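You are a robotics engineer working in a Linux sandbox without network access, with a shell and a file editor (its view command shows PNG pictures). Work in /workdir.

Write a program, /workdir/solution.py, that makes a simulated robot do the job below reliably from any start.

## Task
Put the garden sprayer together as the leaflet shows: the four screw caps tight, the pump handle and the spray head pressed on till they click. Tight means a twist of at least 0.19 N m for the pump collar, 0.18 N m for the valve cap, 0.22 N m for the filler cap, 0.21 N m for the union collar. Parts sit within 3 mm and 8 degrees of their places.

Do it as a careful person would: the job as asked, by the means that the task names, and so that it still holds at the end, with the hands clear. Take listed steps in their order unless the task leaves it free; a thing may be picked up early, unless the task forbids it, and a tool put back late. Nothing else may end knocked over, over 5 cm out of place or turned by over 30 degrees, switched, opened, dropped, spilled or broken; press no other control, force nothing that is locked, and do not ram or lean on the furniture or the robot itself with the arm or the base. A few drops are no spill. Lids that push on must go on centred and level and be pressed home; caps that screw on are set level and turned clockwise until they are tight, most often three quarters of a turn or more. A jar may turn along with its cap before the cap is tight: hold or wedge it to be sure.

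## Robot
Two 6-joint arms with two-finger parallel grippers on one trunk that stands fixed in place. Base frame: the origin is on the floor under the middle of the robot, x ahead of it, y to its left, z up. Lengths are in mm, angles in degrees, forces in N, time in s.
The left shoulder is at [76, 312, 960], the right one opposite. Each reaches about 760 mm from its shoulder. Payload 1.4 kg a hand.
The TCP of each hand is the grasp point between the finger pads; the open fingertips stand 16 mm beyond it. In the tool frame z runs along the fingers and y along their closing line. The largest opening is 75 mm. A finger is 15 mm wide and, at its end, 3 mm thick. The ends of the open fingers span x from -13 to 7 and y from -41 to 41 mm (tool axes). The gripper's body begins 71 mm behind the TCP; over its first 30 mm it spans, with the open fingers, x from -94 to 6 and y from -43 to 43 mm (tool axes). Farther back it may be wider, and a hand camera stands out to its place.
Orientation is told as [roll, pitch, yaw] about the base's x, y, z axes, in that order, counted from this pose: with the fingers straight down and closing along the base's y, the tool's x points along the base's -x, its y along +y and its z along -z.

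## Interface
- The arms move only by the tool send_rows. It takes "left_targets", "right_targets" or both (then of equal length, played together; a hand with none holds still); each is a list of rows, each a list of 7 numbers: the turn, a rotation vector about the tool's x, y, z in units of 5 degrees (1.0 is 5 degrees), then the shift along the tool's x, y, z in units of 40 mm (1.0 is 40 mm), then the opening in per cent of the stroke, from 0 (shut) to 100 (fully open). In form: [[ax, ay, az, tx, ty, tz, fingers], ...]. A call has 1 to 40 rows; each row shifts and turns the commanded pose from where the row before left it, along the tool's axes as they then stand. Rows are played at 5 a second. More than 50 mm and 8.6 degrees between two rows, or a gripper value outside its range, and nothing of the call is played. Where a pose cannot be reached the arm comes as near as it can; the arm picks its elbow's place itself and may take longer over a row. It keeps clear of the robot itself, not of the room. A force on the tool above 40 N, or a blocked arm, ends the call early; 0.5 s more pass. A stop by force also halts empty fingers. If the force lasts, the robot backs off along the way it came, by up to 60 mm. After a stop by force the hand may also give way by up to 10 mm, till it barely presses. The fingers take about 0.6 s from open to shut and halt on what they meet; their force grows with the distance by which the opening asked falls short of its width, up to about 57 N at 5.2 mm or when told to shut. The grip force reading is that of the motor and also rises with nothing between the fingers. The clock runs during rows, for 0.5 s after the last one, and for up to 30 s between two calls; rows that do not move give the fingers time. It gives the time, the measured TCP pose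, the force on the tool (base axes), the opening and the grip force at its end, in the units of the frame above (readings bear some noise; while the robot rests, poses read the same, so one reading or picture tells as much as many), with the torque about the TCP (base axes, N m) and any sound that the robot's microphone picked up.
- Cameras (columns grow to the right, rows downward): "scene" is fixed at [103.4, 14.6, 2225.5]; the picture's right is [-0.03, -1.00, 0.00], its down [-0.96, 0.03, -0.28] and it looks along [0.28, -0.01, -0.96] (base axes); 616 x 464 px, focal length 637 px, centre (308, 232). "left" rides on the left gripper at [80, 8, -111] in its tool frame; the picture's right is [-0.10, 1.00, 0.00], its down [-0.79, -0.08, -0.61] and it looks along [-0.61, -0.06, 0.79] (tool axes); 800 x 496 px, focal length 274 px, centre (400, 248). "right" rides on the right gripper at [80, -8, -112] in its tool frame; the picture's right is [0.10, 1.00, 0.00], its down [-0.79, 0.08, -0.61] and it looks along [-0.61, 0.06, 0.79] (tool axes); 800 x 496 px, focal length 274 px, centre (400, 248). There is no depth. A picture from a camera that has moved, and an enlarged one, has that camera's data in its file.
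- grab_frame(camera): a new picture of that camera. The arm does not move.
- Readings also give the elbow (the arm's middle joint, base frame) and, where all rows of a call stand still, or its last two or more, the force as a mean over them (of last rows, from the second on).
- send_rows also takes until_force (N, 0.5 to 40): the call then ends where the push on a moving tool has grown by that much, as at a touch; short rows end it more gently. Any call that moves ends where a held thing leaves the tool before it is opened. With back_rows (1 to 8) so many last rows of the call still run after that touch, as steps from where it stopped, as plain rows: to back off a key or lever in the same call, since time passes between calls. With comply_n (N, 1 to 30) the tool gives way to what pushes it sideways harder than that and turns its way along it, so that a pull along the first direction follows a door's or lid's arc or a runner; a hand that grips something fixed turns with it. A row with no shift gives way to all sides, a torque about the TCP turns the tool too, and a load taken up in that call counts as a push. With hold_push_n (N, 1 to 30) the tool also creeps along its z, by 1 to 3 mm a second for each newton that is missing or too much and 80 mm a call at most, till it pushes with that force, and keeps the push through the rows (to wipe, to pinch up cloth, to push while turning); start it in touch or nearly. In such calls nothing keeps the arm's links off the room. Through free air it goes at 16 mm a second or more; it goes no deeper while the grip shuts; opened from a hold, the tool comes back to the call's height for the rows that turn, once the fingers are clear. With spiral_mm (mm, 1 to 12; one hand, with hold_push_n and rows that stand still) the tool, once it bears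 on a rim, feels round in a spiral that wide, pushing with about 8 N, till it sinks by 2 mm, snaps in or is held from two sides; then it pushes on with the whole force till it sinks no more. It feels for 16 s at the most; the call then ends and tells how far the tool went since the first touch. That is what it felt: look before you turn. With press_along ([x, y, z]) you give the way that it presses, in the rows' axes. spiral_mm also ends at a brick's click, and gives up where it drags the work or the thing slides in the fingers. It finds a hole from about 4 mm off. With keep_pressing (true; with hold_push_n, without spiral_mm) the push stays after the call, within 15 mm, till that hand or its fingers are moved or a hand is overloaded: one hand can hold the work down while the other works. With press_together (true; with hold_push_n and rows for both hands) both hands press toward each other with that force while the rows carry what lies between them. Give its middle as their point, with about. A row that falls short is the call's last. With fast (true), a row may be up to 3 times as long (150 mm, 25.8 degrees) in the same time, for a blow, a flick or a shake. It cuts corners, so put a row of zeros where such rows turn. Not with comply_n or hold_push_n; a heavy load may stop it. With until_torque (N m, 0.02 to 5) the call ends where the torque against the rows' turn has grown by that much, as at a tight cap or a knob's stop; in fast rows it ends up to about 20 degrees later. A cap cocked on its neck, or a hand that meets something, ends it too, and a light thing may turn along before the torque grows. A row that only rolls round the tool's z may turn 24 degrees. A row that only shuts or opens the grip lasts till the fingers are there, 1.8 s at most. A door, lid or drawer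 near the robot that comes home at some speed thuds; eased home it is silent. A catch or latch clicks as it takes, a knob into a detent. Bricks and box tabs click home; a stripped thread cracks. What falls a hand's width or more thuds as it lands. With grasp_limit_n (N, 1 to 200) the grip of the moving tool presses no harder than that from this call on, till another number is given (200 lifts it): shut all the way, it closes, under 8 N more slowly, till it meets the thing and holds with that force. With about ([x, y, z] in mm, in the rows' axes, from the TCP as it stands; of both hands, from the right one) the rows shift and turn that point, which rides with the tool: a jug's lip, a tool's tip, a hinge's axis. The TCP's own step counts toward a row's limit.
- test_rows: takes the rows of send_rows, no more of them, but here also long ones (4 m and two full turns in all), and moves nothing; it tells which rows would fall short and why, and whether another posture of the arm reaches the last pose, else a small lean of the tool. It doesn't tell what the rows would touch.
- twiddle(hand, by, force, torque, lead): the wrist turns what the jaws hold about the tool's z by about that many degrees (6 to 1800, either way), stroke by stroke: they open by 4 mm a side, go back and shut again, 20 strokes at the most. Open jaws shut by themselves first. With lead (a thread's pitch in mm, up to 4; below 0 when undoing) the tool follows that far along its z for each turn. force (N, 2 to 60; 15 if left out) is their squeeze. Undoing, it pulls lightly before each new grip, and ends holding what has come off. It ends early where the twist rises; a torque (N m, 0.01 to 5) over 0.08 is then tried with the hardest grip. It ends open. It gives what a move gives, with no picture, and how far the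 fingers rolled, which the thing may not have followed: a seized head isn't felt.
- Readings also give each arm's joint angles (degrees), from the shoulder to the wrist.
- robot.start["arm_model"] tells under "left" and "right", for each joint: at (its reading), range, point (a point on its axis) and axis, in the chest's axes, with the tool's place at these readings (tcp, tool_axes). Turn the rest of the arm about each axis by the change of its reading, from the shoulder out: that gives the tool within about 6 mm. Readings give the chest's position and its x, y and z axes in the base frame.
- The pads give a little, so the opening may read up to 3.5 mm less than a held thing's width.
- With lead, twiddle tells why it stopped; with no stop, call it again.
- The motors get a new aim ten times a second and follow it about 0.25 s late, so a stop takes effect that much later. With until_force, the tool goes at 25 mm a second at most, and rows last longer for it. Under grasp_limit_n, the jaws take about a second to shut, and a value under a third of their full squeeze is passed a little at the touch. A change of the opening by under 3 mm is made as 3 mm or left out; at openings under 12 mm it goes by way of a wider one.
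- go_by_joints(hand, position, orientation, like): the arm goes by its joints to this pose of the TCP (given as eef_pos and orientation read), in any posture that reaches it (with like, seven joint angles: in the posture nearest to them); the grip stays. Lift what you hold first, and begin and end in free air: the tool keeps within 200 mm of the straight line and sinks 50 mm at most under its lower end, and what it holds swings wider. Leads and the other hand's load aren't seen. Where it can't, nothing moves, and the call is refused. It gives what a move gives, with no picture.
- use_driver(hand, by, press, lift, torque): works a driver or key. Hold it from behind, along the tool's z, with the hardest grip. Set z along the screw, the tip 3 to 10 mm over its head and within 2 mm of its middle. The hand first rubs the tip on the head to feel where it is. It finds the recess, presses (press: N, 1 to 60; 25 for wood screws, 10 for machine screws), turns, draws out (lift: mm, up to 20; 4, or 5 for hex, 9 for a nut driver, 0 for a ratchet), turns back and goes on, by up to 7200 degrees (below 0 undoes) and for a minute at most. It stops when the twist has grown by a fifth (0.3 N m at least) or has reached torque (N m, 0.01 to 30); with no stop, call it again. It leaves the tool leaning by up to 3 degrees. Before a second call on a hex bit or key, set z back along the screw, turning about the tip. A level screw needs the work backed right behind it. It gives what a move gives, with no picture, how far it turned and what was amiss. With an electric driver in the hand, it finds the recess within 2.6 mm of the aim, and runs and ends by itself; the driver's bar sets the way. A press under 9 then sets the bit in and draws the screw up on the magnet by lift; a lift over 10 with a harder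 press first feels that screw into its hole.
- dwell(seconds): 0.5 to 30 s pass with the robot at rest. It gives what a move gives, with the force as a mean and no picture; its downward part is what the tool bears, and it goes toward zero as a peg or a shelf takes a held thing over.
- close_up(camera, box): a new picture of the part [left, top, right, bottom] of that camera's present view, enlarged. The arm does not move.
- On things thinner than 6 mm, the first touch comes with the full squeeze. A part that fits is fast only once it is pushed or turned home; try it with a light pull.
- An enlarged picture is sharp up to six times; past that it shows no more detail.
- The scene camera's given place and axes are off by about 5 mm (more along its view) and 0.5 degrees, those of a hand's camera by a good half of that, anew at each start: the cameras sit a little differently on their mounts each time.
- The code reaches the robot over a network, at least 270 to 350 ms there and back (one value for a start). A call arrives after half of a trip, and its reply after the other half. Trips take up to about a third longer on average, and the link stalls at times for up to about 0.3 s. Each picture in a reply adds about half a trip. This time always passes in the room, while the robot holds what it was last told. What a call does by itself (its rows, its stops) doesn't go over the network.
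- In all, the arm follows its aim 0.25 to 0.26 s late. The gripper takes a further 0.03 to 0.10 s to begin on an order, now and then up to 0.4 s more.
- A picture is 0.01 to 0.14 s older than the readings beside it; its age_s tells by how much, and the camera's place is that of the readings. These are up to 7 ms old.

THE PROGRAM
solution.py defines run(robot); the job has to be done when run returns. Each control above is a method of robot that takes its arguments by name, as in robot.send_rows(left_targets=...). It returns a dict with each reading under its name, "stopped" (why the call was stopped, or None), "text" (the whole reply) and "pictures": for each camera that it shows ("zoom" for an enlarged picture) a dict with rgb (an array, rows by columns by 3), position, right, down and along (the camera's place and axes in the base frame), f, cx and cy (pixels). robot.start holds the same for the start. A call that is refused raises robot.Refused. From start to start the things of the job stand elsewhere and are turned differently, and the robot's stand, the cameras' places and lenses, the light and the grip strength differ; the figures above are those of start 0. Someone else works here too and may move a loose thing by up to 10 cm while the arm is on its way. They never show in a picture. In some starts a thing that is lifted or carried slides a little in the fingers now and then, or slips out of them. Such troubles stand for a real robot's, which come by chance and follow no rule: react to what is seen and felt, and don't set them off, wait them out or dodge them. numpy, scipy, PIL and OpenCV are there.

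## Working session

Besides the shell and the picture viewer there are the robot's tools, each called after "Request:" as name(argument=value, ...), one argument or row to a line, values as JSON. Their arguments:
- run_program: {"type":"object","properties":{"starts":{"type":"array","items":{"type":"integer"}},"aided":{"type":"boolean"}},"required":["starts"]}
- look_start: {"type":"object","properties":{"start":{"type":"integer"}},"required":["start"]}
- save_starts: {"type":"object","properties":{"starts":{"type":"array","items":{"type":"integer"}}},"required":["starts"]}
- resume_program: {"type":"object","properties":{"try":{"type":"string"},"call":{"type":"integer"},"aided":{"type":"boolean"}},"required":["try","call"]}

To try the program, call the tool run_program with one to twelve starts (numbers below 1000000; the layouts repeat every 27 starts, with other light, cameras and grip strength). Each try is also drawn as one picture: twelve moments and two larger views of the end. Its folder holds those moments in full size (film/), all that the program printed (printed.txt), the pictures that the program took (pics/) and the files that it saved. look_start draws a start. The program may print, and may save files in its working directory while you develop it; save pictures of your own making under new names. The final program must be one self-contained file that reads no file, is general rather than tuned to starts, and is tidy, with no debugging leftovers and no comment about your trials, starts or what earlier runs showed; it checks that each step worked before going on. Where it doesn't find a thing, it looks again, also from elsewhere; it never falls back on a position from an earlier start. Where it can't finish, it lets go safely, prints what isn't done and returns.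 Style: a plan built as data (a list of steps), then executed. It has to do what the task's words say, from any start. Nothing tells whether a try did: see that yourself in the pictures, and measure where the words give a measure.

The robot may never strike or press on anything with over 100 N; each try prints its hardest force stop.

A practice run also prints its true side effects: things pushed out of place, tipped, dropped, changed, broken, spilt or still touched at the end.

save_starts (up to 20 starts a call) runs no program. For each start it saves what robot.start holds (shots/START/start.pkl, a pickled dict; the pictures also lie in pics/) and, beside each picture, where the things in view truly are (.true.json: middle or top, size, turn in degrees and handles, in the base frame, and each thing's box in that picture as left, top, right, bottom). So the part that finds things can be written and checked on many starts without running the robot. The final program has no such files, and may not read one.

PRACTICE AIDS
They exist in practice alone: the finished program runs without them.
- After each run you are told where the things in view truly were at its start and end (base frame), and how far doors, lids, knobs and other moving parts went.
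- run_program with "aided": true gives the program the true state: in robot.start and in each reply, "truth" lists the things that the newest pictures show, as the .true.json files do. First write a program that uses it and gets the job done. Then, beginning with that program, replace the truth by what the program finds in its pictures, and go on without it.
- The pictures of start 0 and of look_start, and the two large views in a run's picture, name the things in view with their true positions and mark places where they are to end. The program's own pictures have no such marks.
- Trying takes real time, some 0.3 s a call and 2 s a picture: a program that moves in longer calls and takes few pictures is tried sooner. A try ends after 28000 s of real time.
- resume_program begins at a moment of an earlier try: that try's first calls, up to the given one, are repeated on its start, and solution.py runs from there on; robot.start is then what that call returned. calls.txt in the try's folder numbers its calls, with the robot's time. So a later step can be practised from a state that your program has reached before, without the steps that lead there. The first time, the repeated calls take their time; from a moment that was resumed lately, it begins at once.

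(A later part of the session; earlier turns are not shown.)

```bash
cd /workdir; cat src/g_arm.py src/h_cell.py
```

```text
from f_shapes import *
from hooks import log, draw, S  #D

# --------------------------------------------------------------------------------------
# One arm: its readings, its rows and its camera
# --------------------------------------------------------------------------------------


class Trouble(Exception):
    """A step did not go as it should."""


class Impasse(Trouble):
    """A trouble that trying the step again would not mend."""


def camera_pose(picture):
    axes = np.column_stack([picture["right"], picture["down"], picture["along"]])
    return pose(picture["position"], Rotation.from_matrix(axes).as_matrix())


class Arm:
    """Poses given to an arm and told by it are true ones, in the bench's frame.

    Friction keeps each motor short of its aim by a band, on the side that it came from, the
    load adds a lag, and the link trails the motor by the gear's play. The arm keeps track of
    all three, and aims beyond the posture that is wanted.
    """

    BANDS = np.array([0.04, 0.11, 0.09, 0.66, 0.51, 0.50])
    BANDS_PER_LEAN = np.array([0, 0.0043, 0, 0, 0, 0])
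    PLAY = np.array([0.12, 0.06, 0.02, 0.01, 0.075, 0.045])
    # Degrees for each N m by which the motors yield, and by which the links bend beyond them.
    GIVE = np.array([0.11, 0.105, 0.145, 4.65, 4.65, 4.65])
    FLEX = np.array([0.04, 0.045, 0.07, 0.24, 0.24, 0.1])
    MOST_GIVE = 19.0

    def __init__(self, robot, side, bench):
        self.robot, self.side = robot, side
        start = robot.start
        self.chain = Chain(start["arm_model"][side], np.array(start["chest position"], float))
        self.read(start)
        self.angles = self.motors
        self.first_picture = start["pictures"][side]
        self.mount = inv(self.told) @ camera_pose(self.first_picture)
        self.calibration = Calibration(self.chain, self.mount, bench)
        self.aim, self.lag, self.unsure = self.angles.copy(), np.zeros(6), 9.0
        self.asked, self.adrift = STROKE, True
        self.load, self.in_hand, self.grasp, self.least_opening, self.way_out = None, np.eye(4), None, 0.0, None
        self.nudge = np.eye(4)

    def read(self, reply):
        def mine(name):
            return np.array(reply[f"{self.side}_{name}"], float)
        turn = Rotation.from_euler("xyz", mine("orientation"), degrees=True).as_matrix()
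        self.told = pose(mine("eef_pos"), turn @ TOOL_DOWN)
        self.motors = self.chain.angles(self.told)
        self.opening = float(mine("gripper_width"))
        self.joint_readings = mine("joint angles").tolist()
        self.force, self.moment = mine("contact_force"), mine("moment")
        self.sound = str(reply.get("heard", ""))

    # ---- where it is

    def tools(self, angles):
        return self.nudge @ self.calibration.camera(angles) @ inv(self.mount)

    @property
    def tool(self):
        return self.tools(self.angles)

    @property
    def camera(self):
        return self.tool @ self.mount

    def postures(self, tools):
        """Angles for an array of tool poses, and how far each is from the arm's limits."""
        flanges = inv(self.nudge) @ np.asarray(tools) @ self.mount @ inv(self.calibration.mount())
        return self.calibration.postures(flanges)

    def posture(self, tool):
        return self.postures(tool[None])[0][0]

    def trail(self, origin):
        """Lets the links follow the motors from where they were."""
        self.angles = np.clip(origin, self.motors - self.PLAY, self.motors + self.PLAY)
        if self.load:
            self.load.pose = self.tool @ self.in_hand

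    def locate(self, camera):
        """Takes the camera's pose as seen, for the moves near the present posture."""
        self.nudge = camera @ inv(self.calibration.camera(self.angles))
        if self.load:
            self.load.pose = self.tool @ self.in_hand

    def take(self, part, grasp):
        """Takes note of a part that the fingers have shut on, and so have centred or squashed."""
        self.load, self.grasp, self.in_hand, part.state = part, grasp, inv(self.tool) @ part.pose, "held"
        self.in_hand[1, 3] -= apply(self.in_hand, grasp.point)[1]
        self.least_opening = self.opening - min(0.5 * self.opening, 8.0)
        if part.soft:
            line = self.in_hand[1, :3]
            part.solids[0].place = pose(rotation=np.eye(3) - (1 - (self.opening + 0.5) / grasp.width) * np.outer(line, line))

    def unload(self):
        self.load.solids[0].place = np.eye(4)
        self.load.lose()
        self.load = None

    def hold(self, place):
        """Takes the load's pose as seen."""
        self.load.pose, self.in_hand = place, inv(self.tool) @ place

    def link_balls(self, angles):
        """Balls that fill the links, for an array of postures."""
        joints = self.chain.frames(angles + self.calibration.values[:6])[0]
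        joints = joints + self.calibration.values[6:9] - self.calibration.bench
        balls = [np.concatenate([joints[:, link] + share * (joints[:, link + 1] - joints[:, link]),
                                 np.full((len(joints), 1), radius)], 1)
                 for link, shares, radius in ((1, (0.3, 0.55, 0.8), 55), (2, np.linspace(0, 1, 7), 46), (3, (0.5,), 42))
                 for share in shares]
        return np.stack(balls, 1)

    def balls(self, angles, opening):
        """Balls that fill the hand and the links, for an array of postures."""
        hand, tools = hand_balls(opening), self.tools(angles)
        centres = hand[:, :3] @ np.swapaxes(tools[:, :3, :3], 1, 2) + tools[:, None, :3, 3]
        hands = np.concatenate([centres, np.broadcast_to(hand[:, 3:], centres.shape[:2] + (1,))], 2)
        return np.concatenate([hands, self.link_balls(angles)], 1)

    def blinds(self, angles=None, opening=None):
        """The hand and the links, as things that hide others."""
        angles = self.angles if angles is None else angles
        links = self.link_balls(angles[None])[0, :, :3]
        tubes = [Lathe([(0, -35), (38, -35), (38, length + 35), (0, length + 35)], axis_pose(a, b - a))
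                 for a, b in ((links[0], links[3]), (links[3], links[9]), (links[9], links[10]))
                 for length in [np.linalg.norm(b - a)]]
        solids = hand_solids(self.opening if opening is None else opening)
        return [Thing("hand", solids, self.tools(angles), crisp=False), Thing("links", tubes, crisp=False)]

    # ---- moving

    def bands(self, angles):
        return self.BANDS + self.BANDS_PER_LEAN * max(angles[1], 0)

    def aims(self, postures, openings):
        """Aims that take the joints through the postures, with the fingers' openings.

        Also tells in which sense each joint moves last, and from where.
        """
        aims, widths, now, sense, origin = [self.aim], [], self.angles, np.zeros(6), self.angles
        for wanted, opening in zip(postures, openings):
            aim = aims[-1]
            if wanted is not None:
                moved = np.abs(wanted - now) > 0.02 + 0.15 * self.BANDS
                origin = np.where(moved & (np.sign(wanted - now) != sense), now, origin)
                sense, now = np.where(moved, np.sign(wanted - now), sense), np.where(moved, wanted, now)
                aim = now + self.lag + (self.bands(now) + self.PLAY) * sense
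            distance, turn = gap(*self.chain.tool(np.array([aims[-1], aim])))
            count = 1 + int(max(distance / 42, turn / 7.5))
            aims += list(np.linspace(aims[-1], aim, count + 1)[1:])
            widths += [opening] * count
        return np.array(aims), widths, sense, origin

    def play(self, postures, openings=None, touching=False, **options):
        """Moves through the postures; None holds still. Tells why it was stopped, if it was."""
        openings = [self.asked] * len(postures) if openings is None else openings
        aims, widths, sense, origin = self.aims(postures, openings)
        tools = self.chain.tool(aims)
        steps = np.linalg.inv(tools[:-1]) @ tools[1:]
        rows = np.column_stack([np.degrees(rotvec(steps[:, :3, :3])) / 5, steps[:, :3, 3] / 40,
                                100 * np.clip(np.array(widths) / STROKE, 0, 1)]).round(7)
        before = self.told
        for first in range(0, len(rows), 40):
            reply = self.robot.send_rows(**{self.side + "_targets": rows[first:first + 40].tolist()}, **options)
            self.read(reply)
            if self.load and ("snap" in self.sound or "click" in self.sound):
                self.load.clicked = True
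            halted = reply["stopped"] or ("out of reach" in reply["text"] and "out of reach")
            if halted:
                if self.load:
                    self.read(self.robot.dwell(seconds=1.0))
                break
        self.trail(origin)
        self.aim, self.asked = aims[-1], widths[-1]
        if halted:
            self.aim, self.adrift = self.motors + self.lag, True
        elif not touching and sense.any():
            self.learn_lag(sense, gap(before, self.told)[0])
        if self.load and self.opening < self.least_opening:
            name = self.load.name
            self.unload()
            raise Trouble(f"the {name} has slipped out of the fingers")
        return halted

    def learn_lag(self, sense, distance):
        """Each move ends with some scatter, so the lag is averaged over those at one place.

        A stop resets the robot's commanded pose; the next free move shows where that lies.
        """
        behind, bands = self.aim - self.motors - self.lag, self.bands(self.motors)
        surplus = behind - np.where(sense, bands * sense, np.clip(behind, -bands, bands))
        if self.adrift or np.abs(surplus).max() > 1.5:
            self.aim, self.adrift = self.aim - surplus, True
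            return
        self.unsure += 0.03 + (distance / 60) ** 2 + 4 * (np.abs(surplus).max() > 0.8)
        gain = self.unsure / (self.unsure + 1)
        self.lag, self.unsure = np.clip(self.lag + gain * surplus, -1.2, 1.2), gain

    def resync(self):
        """Sets the robot's commanded pose anew, to where the arm is."""
        turn = Rotation.from_matrix(self.told[:3, :3] @ TOOL_DOWN).as_euler("xyz", degrees=True)
        aim = self.motors
        try:
            self.read(self.robot.go_by_joints(hand=self.side, position=self.told[:3, 3].tolist(),
                                              orientation=turn.tolist(), like=self.joint_readings))
        except self.robot.Refused as refusal:
            log("resync refused", refusal)  #D
            return
        self.aim, self.lag, self.unsure, self.adrift = aim, np.zeros(6), 9.0, False

    def line(self, tool, pace, start=None):
        """Postures along the straight line to a tool pose, pace mm apart at the most."""
        start = self.tool if start is None else start
        distance, turn = gap(start, tool)
        count = 1 + int(max(distance / pace, turn / min(6.0, pace / 2)))
        postures, slack = self.postures([blend(start, tool, (i + 1) / count) for i in range(count)])
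        if slack.min() < -0.5:
            raise Trouble(f"the {self.side} arm can't reach that far")
        return list(postures)

    def slide(self, tool, pace=10.0, **options):
        return self.play(self.line(tool, pace) + [None], **options)

    def approach(self, tool, run_up, point=None, within=0.8, tries=4):
        """Comes to a pose by a run-up, again and again till a point of it is near enough.

        The joints' friction is then alike each time, and the same when the move goes on.
        """
        point = tool[:3, 3] if point is None else point
        for _ in range(tries):
            start = shifted(tool, run_up)
            self.play(self.line(start, 7.0) + self.line(tool, 3.5, start) + [None])
            miss = apply(self.tool @ inv(tool), point) - point
            log("   approach", miss, gap(self.tool, tool)[1], self.aim - self.motors)  #D
            if np.linalg.norm(miss * [1, 1, 0.5]) < within:
                return

    def upright_at(self, spot, height):
        """The tool pose that puts the held part upright over a spot, with its foot at a height."""
        foot = self.load.pose[:3, 3]
        return shifted(turned(self.tool, swing(self.load.axis, UP), foot), [*spot[:2], height] - foot)

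    def hover(self, spot, height):
        self.approach(self.upright_at(spot, height), 9 * UP, spot + UP * height, 0.7)

    def wiggle(self, tool, radius):
        """Moves round a pose in a spiral, and back to it."""
        turns = np.linspace(0, 4 * np.pi, 25)
        radii = radius * np.interp(turns, [0, 2 * np.pi, 3.6 * np.pi, 4 * np.pi], [0.3, 0.8, 1, 0])
        tools = [shifted(tool, [r * np.cos(a), r * np.sin(a), 0]) for r, a in zip(radii, turns)]
        self.play(list(self.postures(tools)[0]) + [None], touching=True)

    def swing_round(self, start, spot, first, last, pitch=0.0):
        """Postures that turn the tool clockwise round a spot, from one angle to another."""
        angles = np.linspace(first, last, 2 + int(abs(last - first) / 6))
        return list(self.postures([shifted(turned(start, -np.radians(a) * UP, spot), -UP * pitch * a / 360)
                                   for a in angles[1:]])[0])

    def twist(self, spot):
        """The torque, in N m, that the hand meets against a clockwise turn round a spot."""
        return self.moment[2] + np.cross(self.tool[:3, 3] - spot, self.force)[2] / 1000

    def levers(self, point):
        """The joints' torques for each unit of force at a point of the hand, and of torque."""
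        points, axes, told = self.chain.frames(self.motors)
        return np.hstack([np.cross(axes, apply(told @ inv(self.tool), point) - points) / 1000, axes])

    def torques(self):
        return self.levers(self.tool[:3, 3]) @ [*self.force, *self.moment]

    def press(self, most, lowest):
        """Pushes the held part down ever harder, till it clicks or is at the lowest height, and eases off."""
        start, steer, part = self.tool, np.zeros(6), self.load
        for force in np.arange(2, most + 1):
            if self.bear(start, steer, force, 0.3):
                return
            if part.clicked or part.pose[2, 3] < lowest or np.abs(self.aim - self.motors).max() > self.MOST_GIVE:
                break
        for force in min(force, self.force[2]) * np.array([0.65, 0.35, 0.1, 0]):
            if self.bear(start, steer, max(force, 0), 0.0):
                return

    def bear(self, start, steer, force, sink):
        """Loads the joints for a force straight down, and steers against lean and sideways push."""
        tool = pose([*start[:2, 3] + steer[:2], min(self.tool[2, 3], start[2, 3]) - sink], rot(steer[3:]) @ start[:3, :3])
        torques = force * self.levers(self.load.pose[:3, 3])[:, 2]
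        halted = self.play([self.posture(tool) - (self.GIVE + self.FLEX) * torques, None], touching=True)
        strained = self.motors + self.lag - self.GIVE * self.torques()
        if np.abs(self.aim - strained).max() > 12:
< truncated lines 301-386 >
...) * [1, 1, 0]
        picture = robot.grab_frame(camera="scene")["pictures"]["scene"]
    raise Trouble("the sprayer's bench isn't in sight")


class Cell:
    APART = 30.0

    def __init__(self, robot):
        origin = find_bench(robot)
        self.bench = make_bench()
        self.surroundings = make_surroundings(origin)
        self.parts = {name: Part(name) for name in OUTLINES}
        self.arms = [Arm(robot, side, origin) for side in ("left", "right")]
        self.unseen = Thing("unseen", [block((-260, 200), (-480, 480), (TABLE, 905))], crisp=False)
        self.random, self.wary, self.knocks = np.random.default_rng(1), True, 0

    def other(self, arm):
        return self.arms[arm is self.arms[0]]

    def things(self, *without):
        return self.bench + [p for p in self.parts.values() if p.state != "lost" and p not in without]

    # ---- room to move

    def clearance(self, arm, postures, opening=None, load=None, without=(), alone=False, enough=25.0):
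        """The room that an arm has in each of the postures, with a load (part, pose in the hand)."""
        postures = np.atleast_2d(postures)
        balls = arm.balls(postures, arm.opening if opening is None else opening)
        if load:
            skin = apply(load[1], load[0].skin[::1 + len(load[0].skin) // 150])
            tools = arm.tools(postures)
            skin = skin @ np.swapaxes(tools[:, :3, :3], 1, 2) + tools[:, None, :3, 3]
            balls = np.concatenate([np.pad(skin, ((0, 0), (0, 0), (0, 1))), balls], 1)
            without = (*without, load[0])
        centres, radii = balls[..., :3].reshape(-1, 3), balls[..., 3].ravel()
        room = radii + enough
        unseen = [self.unseen] * self.wary
        for thing in self.things(*without) + unseen:
            room = np.minimum(room, thing.distance(centres, radii + enough))
        hand = np.tile(np.arange(balls.shape[1]) < balls.shape[1] - 11, len(balls))
        room[hand] = np.minimum(room[hand], self.surroundings.distance(centres[hand], radii[hand] + enough))
        room = room - radii
        if not alone:
            other = self.other(arm)
            theirs = other.balls(other.angles[None], other.opening)[0]
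            near = np.nonzero(cdist(centres, theirs[-60:, :3]).min(1) < 190)[0]
            apart = (cdist(centres[near], theirs[:, :3]) - theirs[:, 3]).min(1) - radii[near]
            room[near] = np.minimum(room[near], apart - self.APART)
        return room.reshape(len(postures), -1).min(1)

    def between(self, arm, a, b, pace):
        """Postures from a to b along a straight line of the joints, pace mm apart at the most."""
        tools = arm.chain.tool(np.linspace(a, b, 9))
        length = sum(max(distance, 3 * turn) for distance, turn in map(gap, tools, tools[1:]))
        return np.linspace(a, b, 2 + int(length / pace))[1:]

    def route(self, arm, goal, margin):
        """Corners of a way through free air to a posture, or None."""
        load = (arm.load, arm.in_hand) if arm.load else None
        ends = np.array([arm.angles, goal])
        at_ends = self.clearance(arm, ends, load=load, enough=margin + 1)

        def free(a, b):
            way = self.between(arm, a, b, 12.0)
            away = np.abs(way[:, None] - ends).max(2)
            needed = np.minimum(margin, np.min(at_ends - 1 + 0.8 * away, axis=1))
            return all((self.clearance(arm, way[i::3], load=load, enough=margin + 1) >= needed[i::3]).all()
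                       for i in range(min(3, len(way))))

        if free(*ends):
            return [goal]
        trees = [[[ends[0]]], [[goal]]]
        low, high = arm.chain.limits[:, 0] + 6, arm.chain.limits[:, 1] - 6
        low[2] = 12
        for attempt in range(400):
            grown, facing = trees[attempt % 2], trees[1 - attempt % 2]
            stem = grown[self.random.integers(len(grown))] if attempt > 20 else grown[0]
            shift = self.random.normal(size=3) * 40 + UP * self.random.uniform(0, 120)
            tip = arm.posture(shifted(arm.tools(stem[-1]), shift))
            tip += self.random.random() * (ends[1 - attempt % 2] - tip) * 0.4 * (attempt % 4 > 1)
            tip = np.clip(tip + self.random.normal(size=6) * min(attempt, 60) / 4, low, high)
            if not free(stem[-1], tip):
                continue
            grown.append(stem + [tip])
            for branch in sorted(facing, key=lambda way: np.abs(way[-1] - tip).max())[:2]:
                if free(tip, branch[-1]):
                    corners = (grown[-1] + branch[::-1])[::-1 if attempt % 2 else 1]
                    for i in range(len(corners) - 2, 0, -1):
                        if free(corners[i - 1], corners[i + 1]):
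                            del corners[i]
                    return corners[1:]
        return None

    def travel(self, arm, tool, margin=15.0, opening=None):
        """Moves an arm through free air to a pose; the fingers go to the opening at its end."""
        arm.nudge = np.eye(4)
        for _ in range(3):
            if arm.adrift:
                arm.resync()
            corners = self.route(arm, arm.posture(tool), margin)
            if corners is None:
                raise Trouble(f"the {arm.side} arm has no free way")
            postures = []
            for a, b in zip([arm.angles] + corners, corners):
                count = len(self.between(arm, a, b, 18.0 if arm.load else 26.0)) + 1
                shares = (1 - np.cos(np.linspace(0, np.pi, count + 1)[1:])) / 2
                postures += list(a + shares[:, None] * (b - a)) + [b]
            openings = [arm.asked] * (len(postures) - 1) + [arm.asked if opening is None else opening] * 2
            stopped = arm.play(postures + [None], openings)
            log("travel", arm.side, len(corners), len(postures), np.round(gap(arm.tool, tool), 2), stopped)  #D
            if not stopped and gap(arm.tool, tool)[0] < 10:
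                return
            if "force on the tool" in str(stopped):
                self.knocks += 1
                break
        raise Trouble(f"the {arm.side} arm doesn't get where it should")

    def park(self, arm):
        """Takes an arm out of the way, to above its own base."""
        home = np.array([15.0 if arm.side == "left" else -15.0, -5, 100, 60, 0, 0])
        if np.abs(arm.angles - home).max() > 10:
            self.travel(arm, arm.tools(home))

    # ---- seeing

    def viewpoint(self, arm, target, cost, room=25.0, keep_off=None, sights=None, raised=0.42):
        """A tool pose from which the arm's camera sees the target, with the least cost.

        The cost is a function of the directions of sight, the distances and the postures.
        """
        count, random = 3000, self.random
        bearing, dip = random.uniform(-np.pi, np.pi, count), np.radians(random.uniform(5, 85, count))
        sight = np.column_stack([np.cos(dip) * np.cos(bearing), np.cos(dip) * np.sin(bearing), -np.sin(dip)])
        side = np.column_stack([-np.sin(bearing), np.cos(bearing), 0 * dip])
        cameras = np.stack([side, np.cross(sight, side), sight], -1)
        cameras = (cameras @ rot(np.outer(random.uniform(-0.9, 0.9, count), UP))
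                   @ rot(np.column_stack([random.uniform(-0.12, 0.12, count) - raised, random.uniform(-0.3, 0.3, count), 0 * dip])))
        distance = random.uniform(220, 400, count)
        tools = np.tile(np.eye(4), (count, 1, 1))
        tools[:, :3, :3], tools[:, :3, 3] = cameras, target - sight * distance[:, None]
        tools = tools @ inv(arm.mount)
        postures, slack = arm.postures(tools)
        costs = cost(sight, distance, postures) + np.abs(postures - arm.angles).max(1) / 300
        sights = np.array([target]) if sights is None else sights
        hiding = self.things() + self.other(arm).blinds() if keep_off is None else keep_off[1]
        best = 0.0, None
        for batch in np.array_split([i for i in np.argsort(costs) if slack[i] > 8][:400], 20):
            if not len(batch):
                break
            for i in batch[self.clearance(arm, postures[batch], alone=keep_off is not None, enough=room + 1) > room]:
                if keep_off and self.nearest(arm, postures[i], keep_off[0]) < room + self.APART:
                    continue
                eye = (tools[i] @ arm.mount)[:3, 3]
                near = sights + (12 if keep_off is None else 2) * unit(eye - sights)
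                seen = 1 - np.any([thing.hides(eye, near) for thing in hiding], axis=0).mean()
                best = max(best, (seen - costs[i] / 4 + 100, tools[i]), key=lambda found: found[0])
                if best[0] >= 101 - costs[i] / 4:
                    return best[1]
        if best[1] is None:
            raise Trouble(f"the {arm.side} arm has no place to look from")
        return best[1]

    def nearest(self, arm, posture, balls):
        mine = arm.balls(posture[None], arm.opening)[0]
        return (cdist(mine[:, :3], balls[:, :3]) - balls[:, 3] - mine[:, 3:]).min()

    def landmarks(self):
        return self.bench + [p for p in self.parts.values() if p.state == "fitted" and p.known]

    def fit(self, views, freedoms, reaches, sought=()):
        """Fits to the landmarks, which have some play, and to the sought things."""
        marks = [thing for thing in self.landmarks() if thing not in sought]
        poses = [thing.pose for thing in marks]
        plays = [([t for t in self.bench if t.name not in ("tank", "necks")], twists(UP * BOARD, [0.7, 0.7, 0], [0, 0, 0.3]))]
        plays += [([part], part.play()) for part in marks[len(self.bench):]]
        shown = marks + list(sought)
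        fit = Fit(views, shown, freedoms + plays, reaches, [t for t in self.things() if t not in shown])
        for thing, before in zip(marks, poses):
            thing.pose = before
        return fit

    def orient(self, arm):
        """Finds where an arm is by a whole picture, if that shows enough of the bench."""
        view = arm.look(others=self.other(arm).blinds())
        ways, expected = arm.calibration.doubt(arm.angles), view.pose
        fit = self.fit([view], [([view], ways)], (8, 3, 1.5))
        if fit.support()[0] < 0.55 and fit.support()[1] > 60:
            view.pose = expected
            ways = np.hstack([ways, twists(view.eye, 5, 0.7)])
            search([view], self.bench, ways, [view])
            fit = self.fit([view], [([view], arm.calibration.doubt(arm.angles) * 2)], (6, 3, 1.5))
        log("  orient", arm.side, fit.support(), gap(expected, view.pose), "tank", fit.support(self.bench[0]), fit.support(self.bench[1]))  #D
        draw(fit)  #D
        if fit.support()[0] > 0.45:
            arm.calibration.learn(arm.angles, view.pose, fit.knowledge(view))
            arm.locate(view.pose)

    def observe(self, shots, sought):
        """Takes pictures and finds the cameras in them, then each sought part, then all at once.

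        A shot is an arm, a point and the field round it; a sought part comes with its ways.
        """
        arms = [arm for arm, _, _ in shots]
        views = [arm.look(point, field, self.other(arm).blinds()) for arm, point, field in shots]
        cameras = [([view] + [arm.load] * bool(arm.load), twists(view.eye, 0.7, 0.15)) for arm, view in zip(arms, views)]
        self.fit(views, cameras, (2.5, 1.2))
        for part, ways in sought:
            others = self.things(part)
            moves = ways[:3] + np.cross(ways[3:].T, apply(part.pose, part.skin[::20])[:, None]).transpose(0, 2, 1)
            reach = 2.5 * np.linalg.norm(moves, ord=2, axis=(1, 2)).max()
            if reach > 4:
                search(views, [part], ways, [part], others, 3000)
            Fit(views, [part], [([part], ways * min(1.0, 4 / reach))], (min(reach, 3.5), 1.5), others)
        fit = self.fit(views, cameras + [([part], ways) for part, ways in sought], (1.2, 0.8), [p for p, _ in sought])
        for arm, view in zip(arms, views):
            place = arm.load and arm.load.pose
            arm.locate(view.pose)
            if arm.load:
                arm.hold(place)
        draw(fit)  #D
        return fit

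    def calibrate(self, arm):
        """Finds the camera on the hand by the fingers, and the arm at the bench by a few views."""
        middle, seen, views = np.array([20.0, 0, 830]), [], []
        for attempt in range(9):
            def cost(sight, distance, postures):
                novelty = sum(np.exp(-np.sum((postures - old)[:, 3:] ** 2, 1) / 2500) for old in seen)
                return novelty + np.abs(sight[:, 2] + 0.75) + np.abs(distance - 330) / 300 + np.maximum(0.4 - sight[:, 0], 0)
            room = 25 if seen else 45
            self.travel(arm, self.viewpoint(arm, middle, cost, room), room - 5, STROKE)
            if not arm.calibration.mount_sights:
                self.find_fingers(arm)
            view = arm.look(middle, 420, self.other(arm).blinds())
            ways = arm.calibration.doubt(arm.angles)
            search([view], self.bench, ways, [view])
            Fit([view], self.bench, [([view], ways / 2)], (8, 4))
            fit = Fit([view], self.bench, [([view], ways)], (2, 1.2))
            log("calibrate", arm.side, fit.support(), np.round(gap(view.pose, arm.camera), 2))  #D
            draw(fit)  #D
            if fit.support()[0] > 0.5:
                arm.calibration.learn(arm.angles, view.pose, fit.knowledge(view))
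                seen.append(arm.angles)
                views.append(view)
            if len(seen) >= 3 and arm.calibration.mount_sights:
                log(arm.calibration.values)  #D
                return views
        raise Trouble(f"the {arm.side} hand's camera doesn't find the bench")

    def scan(self, arm, target, field, earlier):
        """A view of a place on the bench, from elsewhere than the earlier views."""
        def cost(sight, distance, postures):
            sameness = sum(np.exp(12 * (sight @ unit(target - view.eye) - 1)) for view in earlier)
            return sameness / 1.5 + np.abs(sight[:, 2] + 0.82) + np.abs(distance - 290) / 300
        self.travel(arm, self.viewpoint(arm, target, cost, raised=0.25), opening=STROKE)
        self.orient(arm)
        return arm.look(target, field, self.other(arm).blinds())

    def find_fingers(self, arm):
        view = arm.look(apply(arm.tool, [0, 0, -15]), 110)
        view.blinds, fingers = [], finger_outline(arm.opening)
        for shift in [np.zeros(3), *(4 * self.random.normal(size=(20, 3)))]:
            view.pose = shifted(arm.calibration.given_mount, shift)
            fit = Fit([view], [fingers], [([view], twists(view.eye, 3.0, 0.3))], (7, 3, 1.5, 0.8), step=3)
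            log("fingers", fit.support(), view.eye - arm.calibration.given_mount[:3, 3])  #D
            if fit.support()[0] > 0.85:
                knowledge, scatter = fit.knowledge(view), np.array([0.7] * 3 + [0.005] * 3) ** 2
                arm.calibration.learn_mount(view.pose, np.linalg.solve(np.eye(6) + knowledge * scatter, knowledge))
                arm.mount = view.pose
                return
```

```bash
cd /workdir; sed -n 298,345p src/g_arm.py; sed -n 1,48p src/h_cell.py
```

```text
        halted = self.play([self.posture(tool) - (self.GIVE + self.FLEX) * torques, None], touching=True)
        strained = self.motors + self.lag - self.GIVE * self.torques()
        if np.abs(self.aim - strained).max() > 12:
            log("AIM LOST", self.aim - strained)  #D
            self.aim, self.adrift, halted = strained, True, "the robot has set its commanded pose anew"
        self.angles = self.motors + self.FLEX * self.torques()
        self.load.pose = self.tool @ self.in_hand
        steer[:2] += 0.15 * (self.force[:2] - np.clip(self.force[:2], -1.5, 1.5))
        steer[3:] += 0.4 * twist_between(self.tool, start)[3:]
        log("  bear", force, self.load.pose[:3, 3], np.degrees(swing(self.load.axis, UP))[:2], self.force, self.aim - self.motors, self.load.clicked)  #D
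        return halted or np.linalg.norm((self.tool - start)[:2, 3]) > 8

    def grip(self, opening, **options):
        return self.play([None] * 2, [opening] * 2, **options)

    # ---- looking

    def picture(self, frame):
        """A picture that is taken with the arm at rest."""
        for _ in range(4):
            reply = self.robot.close_up(camera=self.side, box=frame) if frame else self.robot.grab_frame(camera=self.side)
            picture = reply["pictures"]["zoom" if frame else self.side]
            if gap(camera_pose(picture), self.told @ self.calibration.given_mount)[0] < 1.2:
                break
            log("  unsteady", gap(camera_pose(picture), self.told @ self.calibration.given_mount))  #D
            self.read(self.robot.dwell(seconds=0.5))
            self.trail(self.angles)
        return picture

    def frame(self, point, field):
        whole = View(self.first_picture, self.camera)
        middle, depth = whole.project(point)
        size = whole.size * np.clip(field * whole.f / depth / whole.size[1], 1 / 6, 1)
        corner = np.clip(middle - size / 2, 0, whole.size - size)
        return [int(v) for v in (*corner, *(corner + size))]

    def look(self, point=None, field=None, others=()):
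        """A view: the whole picture, or one that shows field mm (its height) round a point."""
        picture = self.picture(None if point is None else self.frame(point, field))
        view = View(picture, self.camera, self.blinds() + list(others))
        for blind in view.blinds:
            eye = apply(inv(blind.pose), view.eye[None])
            blind.solids = [solid for solid in blind.solids if solid.distance(eye)[0] > 15]
        return view
from g_arm import *
from scipy.spatial.distance import cdist
from hooks import log, draw  #D

# --------------------------------------------------------------------------------------
# The workcell: both arms at the bench, the room that they have, and what they see
# --------------------------------------------------------------------------------------


def search(views, things, ways, members, others=(), count=4000):
    """Finds things from far off. The members (the views, or the things) move in the given ways."""
    random = np.random.default_rng(0)
    cameras_move = views[0] in members
    edges = [[Edges(view, thing, list(things) + list(others), 14 if cameras_move else 9)
              for thing in things if thing.crisp] for view in views]
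    edges = [(view, group) for view, group in zip(views, edges) if sum(map(len, group))]
    centre = members[0].pose[:3, 3]
    guesses = random.normal(size=(count, ways.shape[1])) * 1.1
    for blur, keep, jitter in ((7, 60, 0.25), (3.5, 20, 0.1), (2, 2, 0)):
        moves = moves_of((-1 if cameras_move else 1) * guesses @ ways.T, centre)
        scores = sum(likeness(view, group, moves, blur) / len(edges) for view, group in edges)
        best = guesses[np.argsort(0.002 * np.sum(guesses ** 2, 1) - scores)[:keep]]
        guesses = np.vstack([best] + [best + jitter * random.normal(size=best.shape) * random.random((keep, 1))
                                      for _ in range(1500 // keep)])
    move = moves_of(best[:1] @ ways.T, centre)[0]
    for member in members:
        member.pose = move @ member.pose


def find_bench(robot):
    """Where the tank stands in the base frame, from the scene camera."""
    picture = robot.start["pictures"]["scene"]
    for _ in range(3):
        best = 0.0, None
        for x, y in ((x, y) for y in (-70, 60, -200, 190) for x in (540, 440, 640)):
            things = make_bench()
            view = View(picture, shifted(camera_pose(picture), [-x, -y, 0]))
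            search([view], things, twists(view.eye, [40, 50, 0], 0), [view])
            fit = Fit([view], things, [([view], twists(view.eye, 10, 0.5))], (12, 6), step=4)
            best = max(best, (fit.support()[0], view), key=lambda found: found[0])
            if best[0] > 0.7:
                break
        if best[0] > 0.35:
            centre = np.array([0, 0, TANK_TOP])
            return (apply(camera_pose(picture) @ inv(best[1].pose), centre) - centre) * [1, 1, 0]
        picture = robot.grab_frame(camera="scene")["pictures"]["scene"]
    raise Trouble("the sprayer's bench isn't in sight")
```

```bash
cd /workdir; cat src/k_skill.py src/m_plan.py
```

```text
from j_grasp import *
from hooks import S  #D

# --------------------------------------------------------------------------------------
# Taking, carrying and watching parts
# --------------------------------------------------------------------------------------


def on_neck(neck, height):
    return np.array([*NECKS[neck], height])


def yaw_of(place):
    return float(np.degrees(np.arctan2(place[1, 0], place[0, 0])))


class Hands:
    def __init__(self, robot):
        self.cell = Cell(robot)
        self.finder = Finder(self.cell)
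        self.planner = Planner(self.cell, self.finder.ground)

    def prepare(self):
        cell, views = self.cell, []
        for arm in cell.arms:
            cell.park(arm)
        for arm in cell.arms:
            views += cell.calibrate(arm)
            cell.park(arm)
        self.finder.search(self.finder.lost(), views)

    def find(self, part):
        for _ in range(2):
            if part.state == "lost":
                self.finder.search([part])
        if part.state == "lost":
            raise Impasse(f"the {part.name} isn't found")

    # ---- holding

    def reach(self, part, stop):
        """Brings the open fingers round a part, looking at it before and after. Tells the tool's pose."""
        cell, arm = self.cell, stop.arm
        hold, expected = inv(part.pose) @ stop.tool, part.pose
        cell.travel(arm, shifted(stop.tool, stop.back), opening=stop.opening)
        cell.orient(arm)
        heading = 0.0 if part.round and abs(part.axis[2]) > 0.99 else 0.7
        for spread in (3.0, 1.0):
            before = part.pose
            ways = (part.play() if part.state == "fitted" and part.round else
                    twists(part.centre, [spread, spread, 0.7], [0.3, 0.3, heading * spread]))
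            fit = cell.observe([(arm, part.centre, 2.6 * part.size + 25)], [(part, ways)])
            log("  look", part.name, fit.support(part), part.pose[:3, 3] - before[:3, 3], gap(before, part.pose)[1], "nudge", gap(arm.nudge @ arm.tool, arm.tool))  #D
            if not fit.shows(part) or np.linalg.norm(part.centre - apply(expected, part.middle)) > 7:
                part.pose = before
                if spread > 1 and not part.trusted:
                    part.lose()
                    raise Trouble(f"the {part.name} isn't where it was")
            if spread > 1:
                arm.way_out = stop
                arm.approach(part.pose @ hold, 10 * unit(stop.back), within=1.2, tries=2)
        if gap(arm.tool, part.pose @ hold)[0] > 1.4:
            arm.approach(part.pose @ hold, 10 * unit(stop.back), within=1.2, tries=3)
        log("  at grasp", twist_between(part.pose @ hold, arm.tool) * [1, 1, 1, 57, 57, 57])  #D
        part.trusted = False
        return part.pose @ hold

    def close(self, arm, part, width, squeeze):
        """Shuts the fingers on a part. The soft seal gives way to about half its width."""
        least, most = (0.3 * width, width) if part.soft else (width - 4.5, width + 1.5)
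        arm.grip(0, grasp_limit_n=12 if part.soft else squeeze)
        log("  gripped", arm.opening, "of", width)  #D
        if not max(least, 1.5) < arm.opening < most:
            part.lose()
            raise Trouble(f"the fingers don't hold the {part.name}")

    def take(self, part, grasp, stop, squeeze=30):
        arm = stop.arm
        self.reach(part, stop)
        self.close(arm, part, grasp.width, squeeze)
        arm.take(part, grasp)

    def pick(self, part, grasp, stop):
        arm, part.pose = stop.arm, stop.site.place
        log(part.name, arm.side, grasp.label, stop.cost, stop.site.rise, arm.posture(stop.tool))  #D
        self.cell.park(self.cell.other(arm))
        self.take(part, grasp, stop)
        arm.way_out = None
        if arm.slide(shifted(arm.tool, UP * stop.site.rise), 6.0):
            arm.way_out = stop
            self.withdraw(arm)
            part.lose()
            raise Trouble(f"the {part.name} doesn't come free")

    def withdraw(self, arm):
        """Opens the fingers and takes them away from the place where they are."""
        stop, arm.way_out = arm.way_out, None
        if arm.load:
            arm.unload()
        arm.grip(stop.opening)
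        arm.slide(shifted(arm.tool, stop.back), 7.0)

    def slips(self, arm, scale):
        """The ways in which a held part may have moved in the fingers."""
        pads = apply(arm.tool, [0, 0, 8])
        return twists(pads, np.array([1.5, 0.4, 1.5]) * scale, np.array([1.2, 3, 1.2]) * scale, arm.tool)

    def lay_down(self, stop):
        """Puts the held part on the board; it is then looked for anew."""
        cell, arm, part = self.cell, stop.arm, stop.arm.load
        cell.travel(arm, shifted(stop.tool, UP * stop.site.rise))
        cell.orient(arm)
        before = arm.in_hand
        if not cell.observe([(arm, part.centre, 2.6 * part.size + 25)], [(part, self.slips(arm, 1.5))]).shows(part):
            arm.hold(arm.tool @ before)
        balls = hand_balls(arm.opening)
        lowest = min(apply(stop.tool @ arm.in_hand, part.skin)[:, 2].min(),
                     np.min(apply(stop.tool, balls[:, :3])[:, 2] - balls[:, 3]) - 1)
        arm.approach(shifted(stop.tool, UP * (BOARD + 0.3 - lowest)), 9 * UP, within=1.5, tries=2)
        arm.way_out = stop
        self.withdraw(arm)

    def free_hand(self, arm):
        """After a step has gone wrong, leaves the hand empty and in free air."""
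        if arm.way_out:
            self.withdraw(arm)
        elif arm.load:
            part, foot = arm.load, arm.load.pose[:3, 3]
            if part.near_home():
                arm.slide(shifted(arm.tool, UP * max(part.clear_height + 10 - foot[2], 0)), 5.0)
            self.lay_down(self.planner.put_down(arm))

    # ---- watching

    def post_watcher(self, arm, tools, part, place, height):
        """Takes the other arm to where it sees a part from the side, and its neck at a height.

        The working arm is to go through the tool poses; at the first, the part is at the place.
        """
        cell, watcher = self.cell, self.cell.other(arm)
        postures = arm.postures(np.array(tools))[0]
        busy = arm.balls(postures, STROKE).reshape(-1, 4)
        across = unit(np.cross(UP, place[:3, 3] - (tools[0] @ arm.mount)[:3, 3]))

        def cost(sight, distance, postures):
            return 1.2 * (1 - np.abs(sight @ across)) + np.abs(sight[:, 2] + 0.4) + distance / 600

        hiding = cell.things(part) + arm.blinds(postures[0], arm.opening)
        ring = (part.radius + 3) * spun(YAWS[::3])[:, :3, 0] + [*place[:2, 3], height + 4]
        sights = np.vstack([apply(place, part.outposts[:24]), ring])
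        cell.travel(watcher, cell.viewpoint(watcher, sights.mean(0), cost, keep_off=(busy, hiding), sights=sights))
        cell.orient(watcher)

    def orient(self):
        for arm in self.cell.arms:
            self.cell.orient(arm)

    def watch(self, part, sought):
        """Looks with both cameras at a part on or over its neck."""
        low, high = part.home[:3, 3] * [1, 1, 0] + 835 * UP, apply(part.pose, UP * part.height)
        field = max(105.0, np.linalg.norm(high - low) + 30)
        return self.cell.observe([(arm, (low + high) / 2, field) for arm in self.cell.arms], sought)

    def sight(self, arm, guide=None, scale=0.5):
        """Finds the held part, and the guide that it is to go onto."""
        part = arm.load
        for scale in (scale, 2.0, 4.0):
            before, sought = arm.in_hand, [(part, self.slips(arm, scale))]
            if guide:
                guide.pose = guide.home
                sought.append((guide, 1.3 * guide.play()))
            fit = self.watch(part, sought)
            log("  sight", fit.support(part), guide and fit.support(guide), "off", part.pose[:3, 3] - part.home[:3, 3] * [1, 1, 0], "guide", guide and (apply(guide.pose, UP * guide.height) - guide.home[:3, 3])[:2], "lean", np.degrees(swing(part.axis, UP))[:2], "F", arm.force, "hand", apply(arm.in_hand, [0, 0, 0]))  #D
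            if fit.shows(part):
                if guide and fit.support(guide)[0] < 0.3 and fit.support(guide)[1] > 30:
                    guide.lose()
                    raise Trouble(f"the {guide.name} isn't in its place")
                return
            arm.hold(arm.tool @ before)
            self.orient()
        raise Trouble(f"the {part.name} isn't seen in the hand")

    def measure(self, part):
        """Finds a part that has been let go on its neck."""
        expected = part.pose
        for scale in (1.0, 2.5):
            part.pose = expected
            ways = twists(part.centre, np.array([1, 1, 2.5]) * scale, np.array([2, 2, 0 if part.round else 3]) * scale)
            fit = self.watch(part, [(part, ways)])
            log("  measure", part.name, fit.support(part), part.pose[:3, 3] - part.home[:3, 3] * [1, 1, 0], angle_between(part.axis, UP), yaw_of(part.pose))  #D
            if fit.shows(part):
                return
            self.orient()
        part.pose = expected
        part.lose()
        raise Trouble(f"the {part.name} isn't seen on its neck")
from l_steps import *

# --------------------------------------------------------------------------------------
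# The plan, in the leaflet's order
# --------------------------------------------------------------------------------------

PLAN = [
    Insert("sieve", "filler", 818.8, [(853.0, None)]),
    Insert("seal", "pump", 852.0, [(855.0, None)]),
    Insert("pin", "valve", 840.2, [(855.0, None)], release=843.0),
    Insert("dip tube", "union", 769.3, [(855.0, None)]),
    Insert("spring", "valve", 846.2, [(888.2, "pin")], release=857.0),
    Insert("barrel", "pump", 780.3, [(864.0, "seal"), (852.0, None)]),
    Insert("riser", "union", 858.4, [(868.4, "dip tube")]),
    Insert("rod", "pump", 784.3, [(873.0, "barrel")]),
    Insert("bush", "pump", 865.1, [(924.3, "rod"), (873.0, "barrel")]),
    Insert("filler cap", "filler", 851.2, [(861.8, "sieve")]),
    Screw("filler cap", "filler", 842.4),
    Insert("valve cap", "valve", 853.0, [(866.2, "pin")], above=888.2),
    Screw("valve cap", "valve", 844.3),
    Insert("union collar", "union", 852.9, [(892.3, "riser"), (868.4, "riser")], above=920.7),
    Screw("union collar", "union", 843.8),
    Insert("pump collar", "pump", 852.9, [(885.3, "rod"), (873.2, "barrel")], above=924.3),
    Screw("pump collar", "pump", 844.0),
    Insert("head", "union", 910.0, [(920.7, "riser")], yaw=-90.0, force=12),
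    Press("head", "union", 902.8, yaw=-90.0),
    Insert("handle", "pump", 909.8, [(924.3, "rod")]),
    Press("handle", "pump", 908.4),
]
TRIES, KNOCKS = 9, 3


def left_to_do(hands):
    return [step for step in PLAN if not step.done(hands.cell.parts[step.part])]


def clear_hands(hands):
    for arm in hands.cell.arms:
        for _ in range(3):
            try:
                hands.free_hand(arm)
                break
            except Trouble as trouble:
                print(trouble)


def carry_out(hands):
    """Does the first step that isn't done, again and again, till none is left or one keeps failing."""
    tries = dict.fromkeys(PLAN, 0)
    while left_to_do(hands):
        step = left_to_do(hands)[0]
        tries[step] += 1
        if tries[step] > TRIES or hands.cell.knocks > KNOCKS or any(arm.load for arm in hands.cell.arms):
            return
        S["hook"](hands, step)  #D
        try:
            step.do(hands, hands.cell.parts[step.part])
        except Trouble as trouble:
            print(f"{step}: {trouble}")
            log("TROUBLE", step, ":", trouble)  #D
            clear_hands(hands)
            if isinstance(trouble, Impasse):
                return


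def run(robot):
    try:
        hands = Hands(robot)
        for step in PLAN:
            if isinstance(step, Insert):
                part = hands.cell.parts[step.part]
                part.home, part.clear_height = pose(on_neck(step.neck, step.seat)), step.above
        hands.prepare()
    except Trouble as trouble:
        print(f"Nothing is done: {trouble}")
        return
    carry_out(hands)
    for arm in hands.cell.arms:
        try:
            hands.cell.park(arm)
        except Trouble as trouble:
            print(trouble)
    left = left_to_do(hands)
    print("Not done: " + "; ".join(map(str, left)) if left else "The sprayer is put together.")
```

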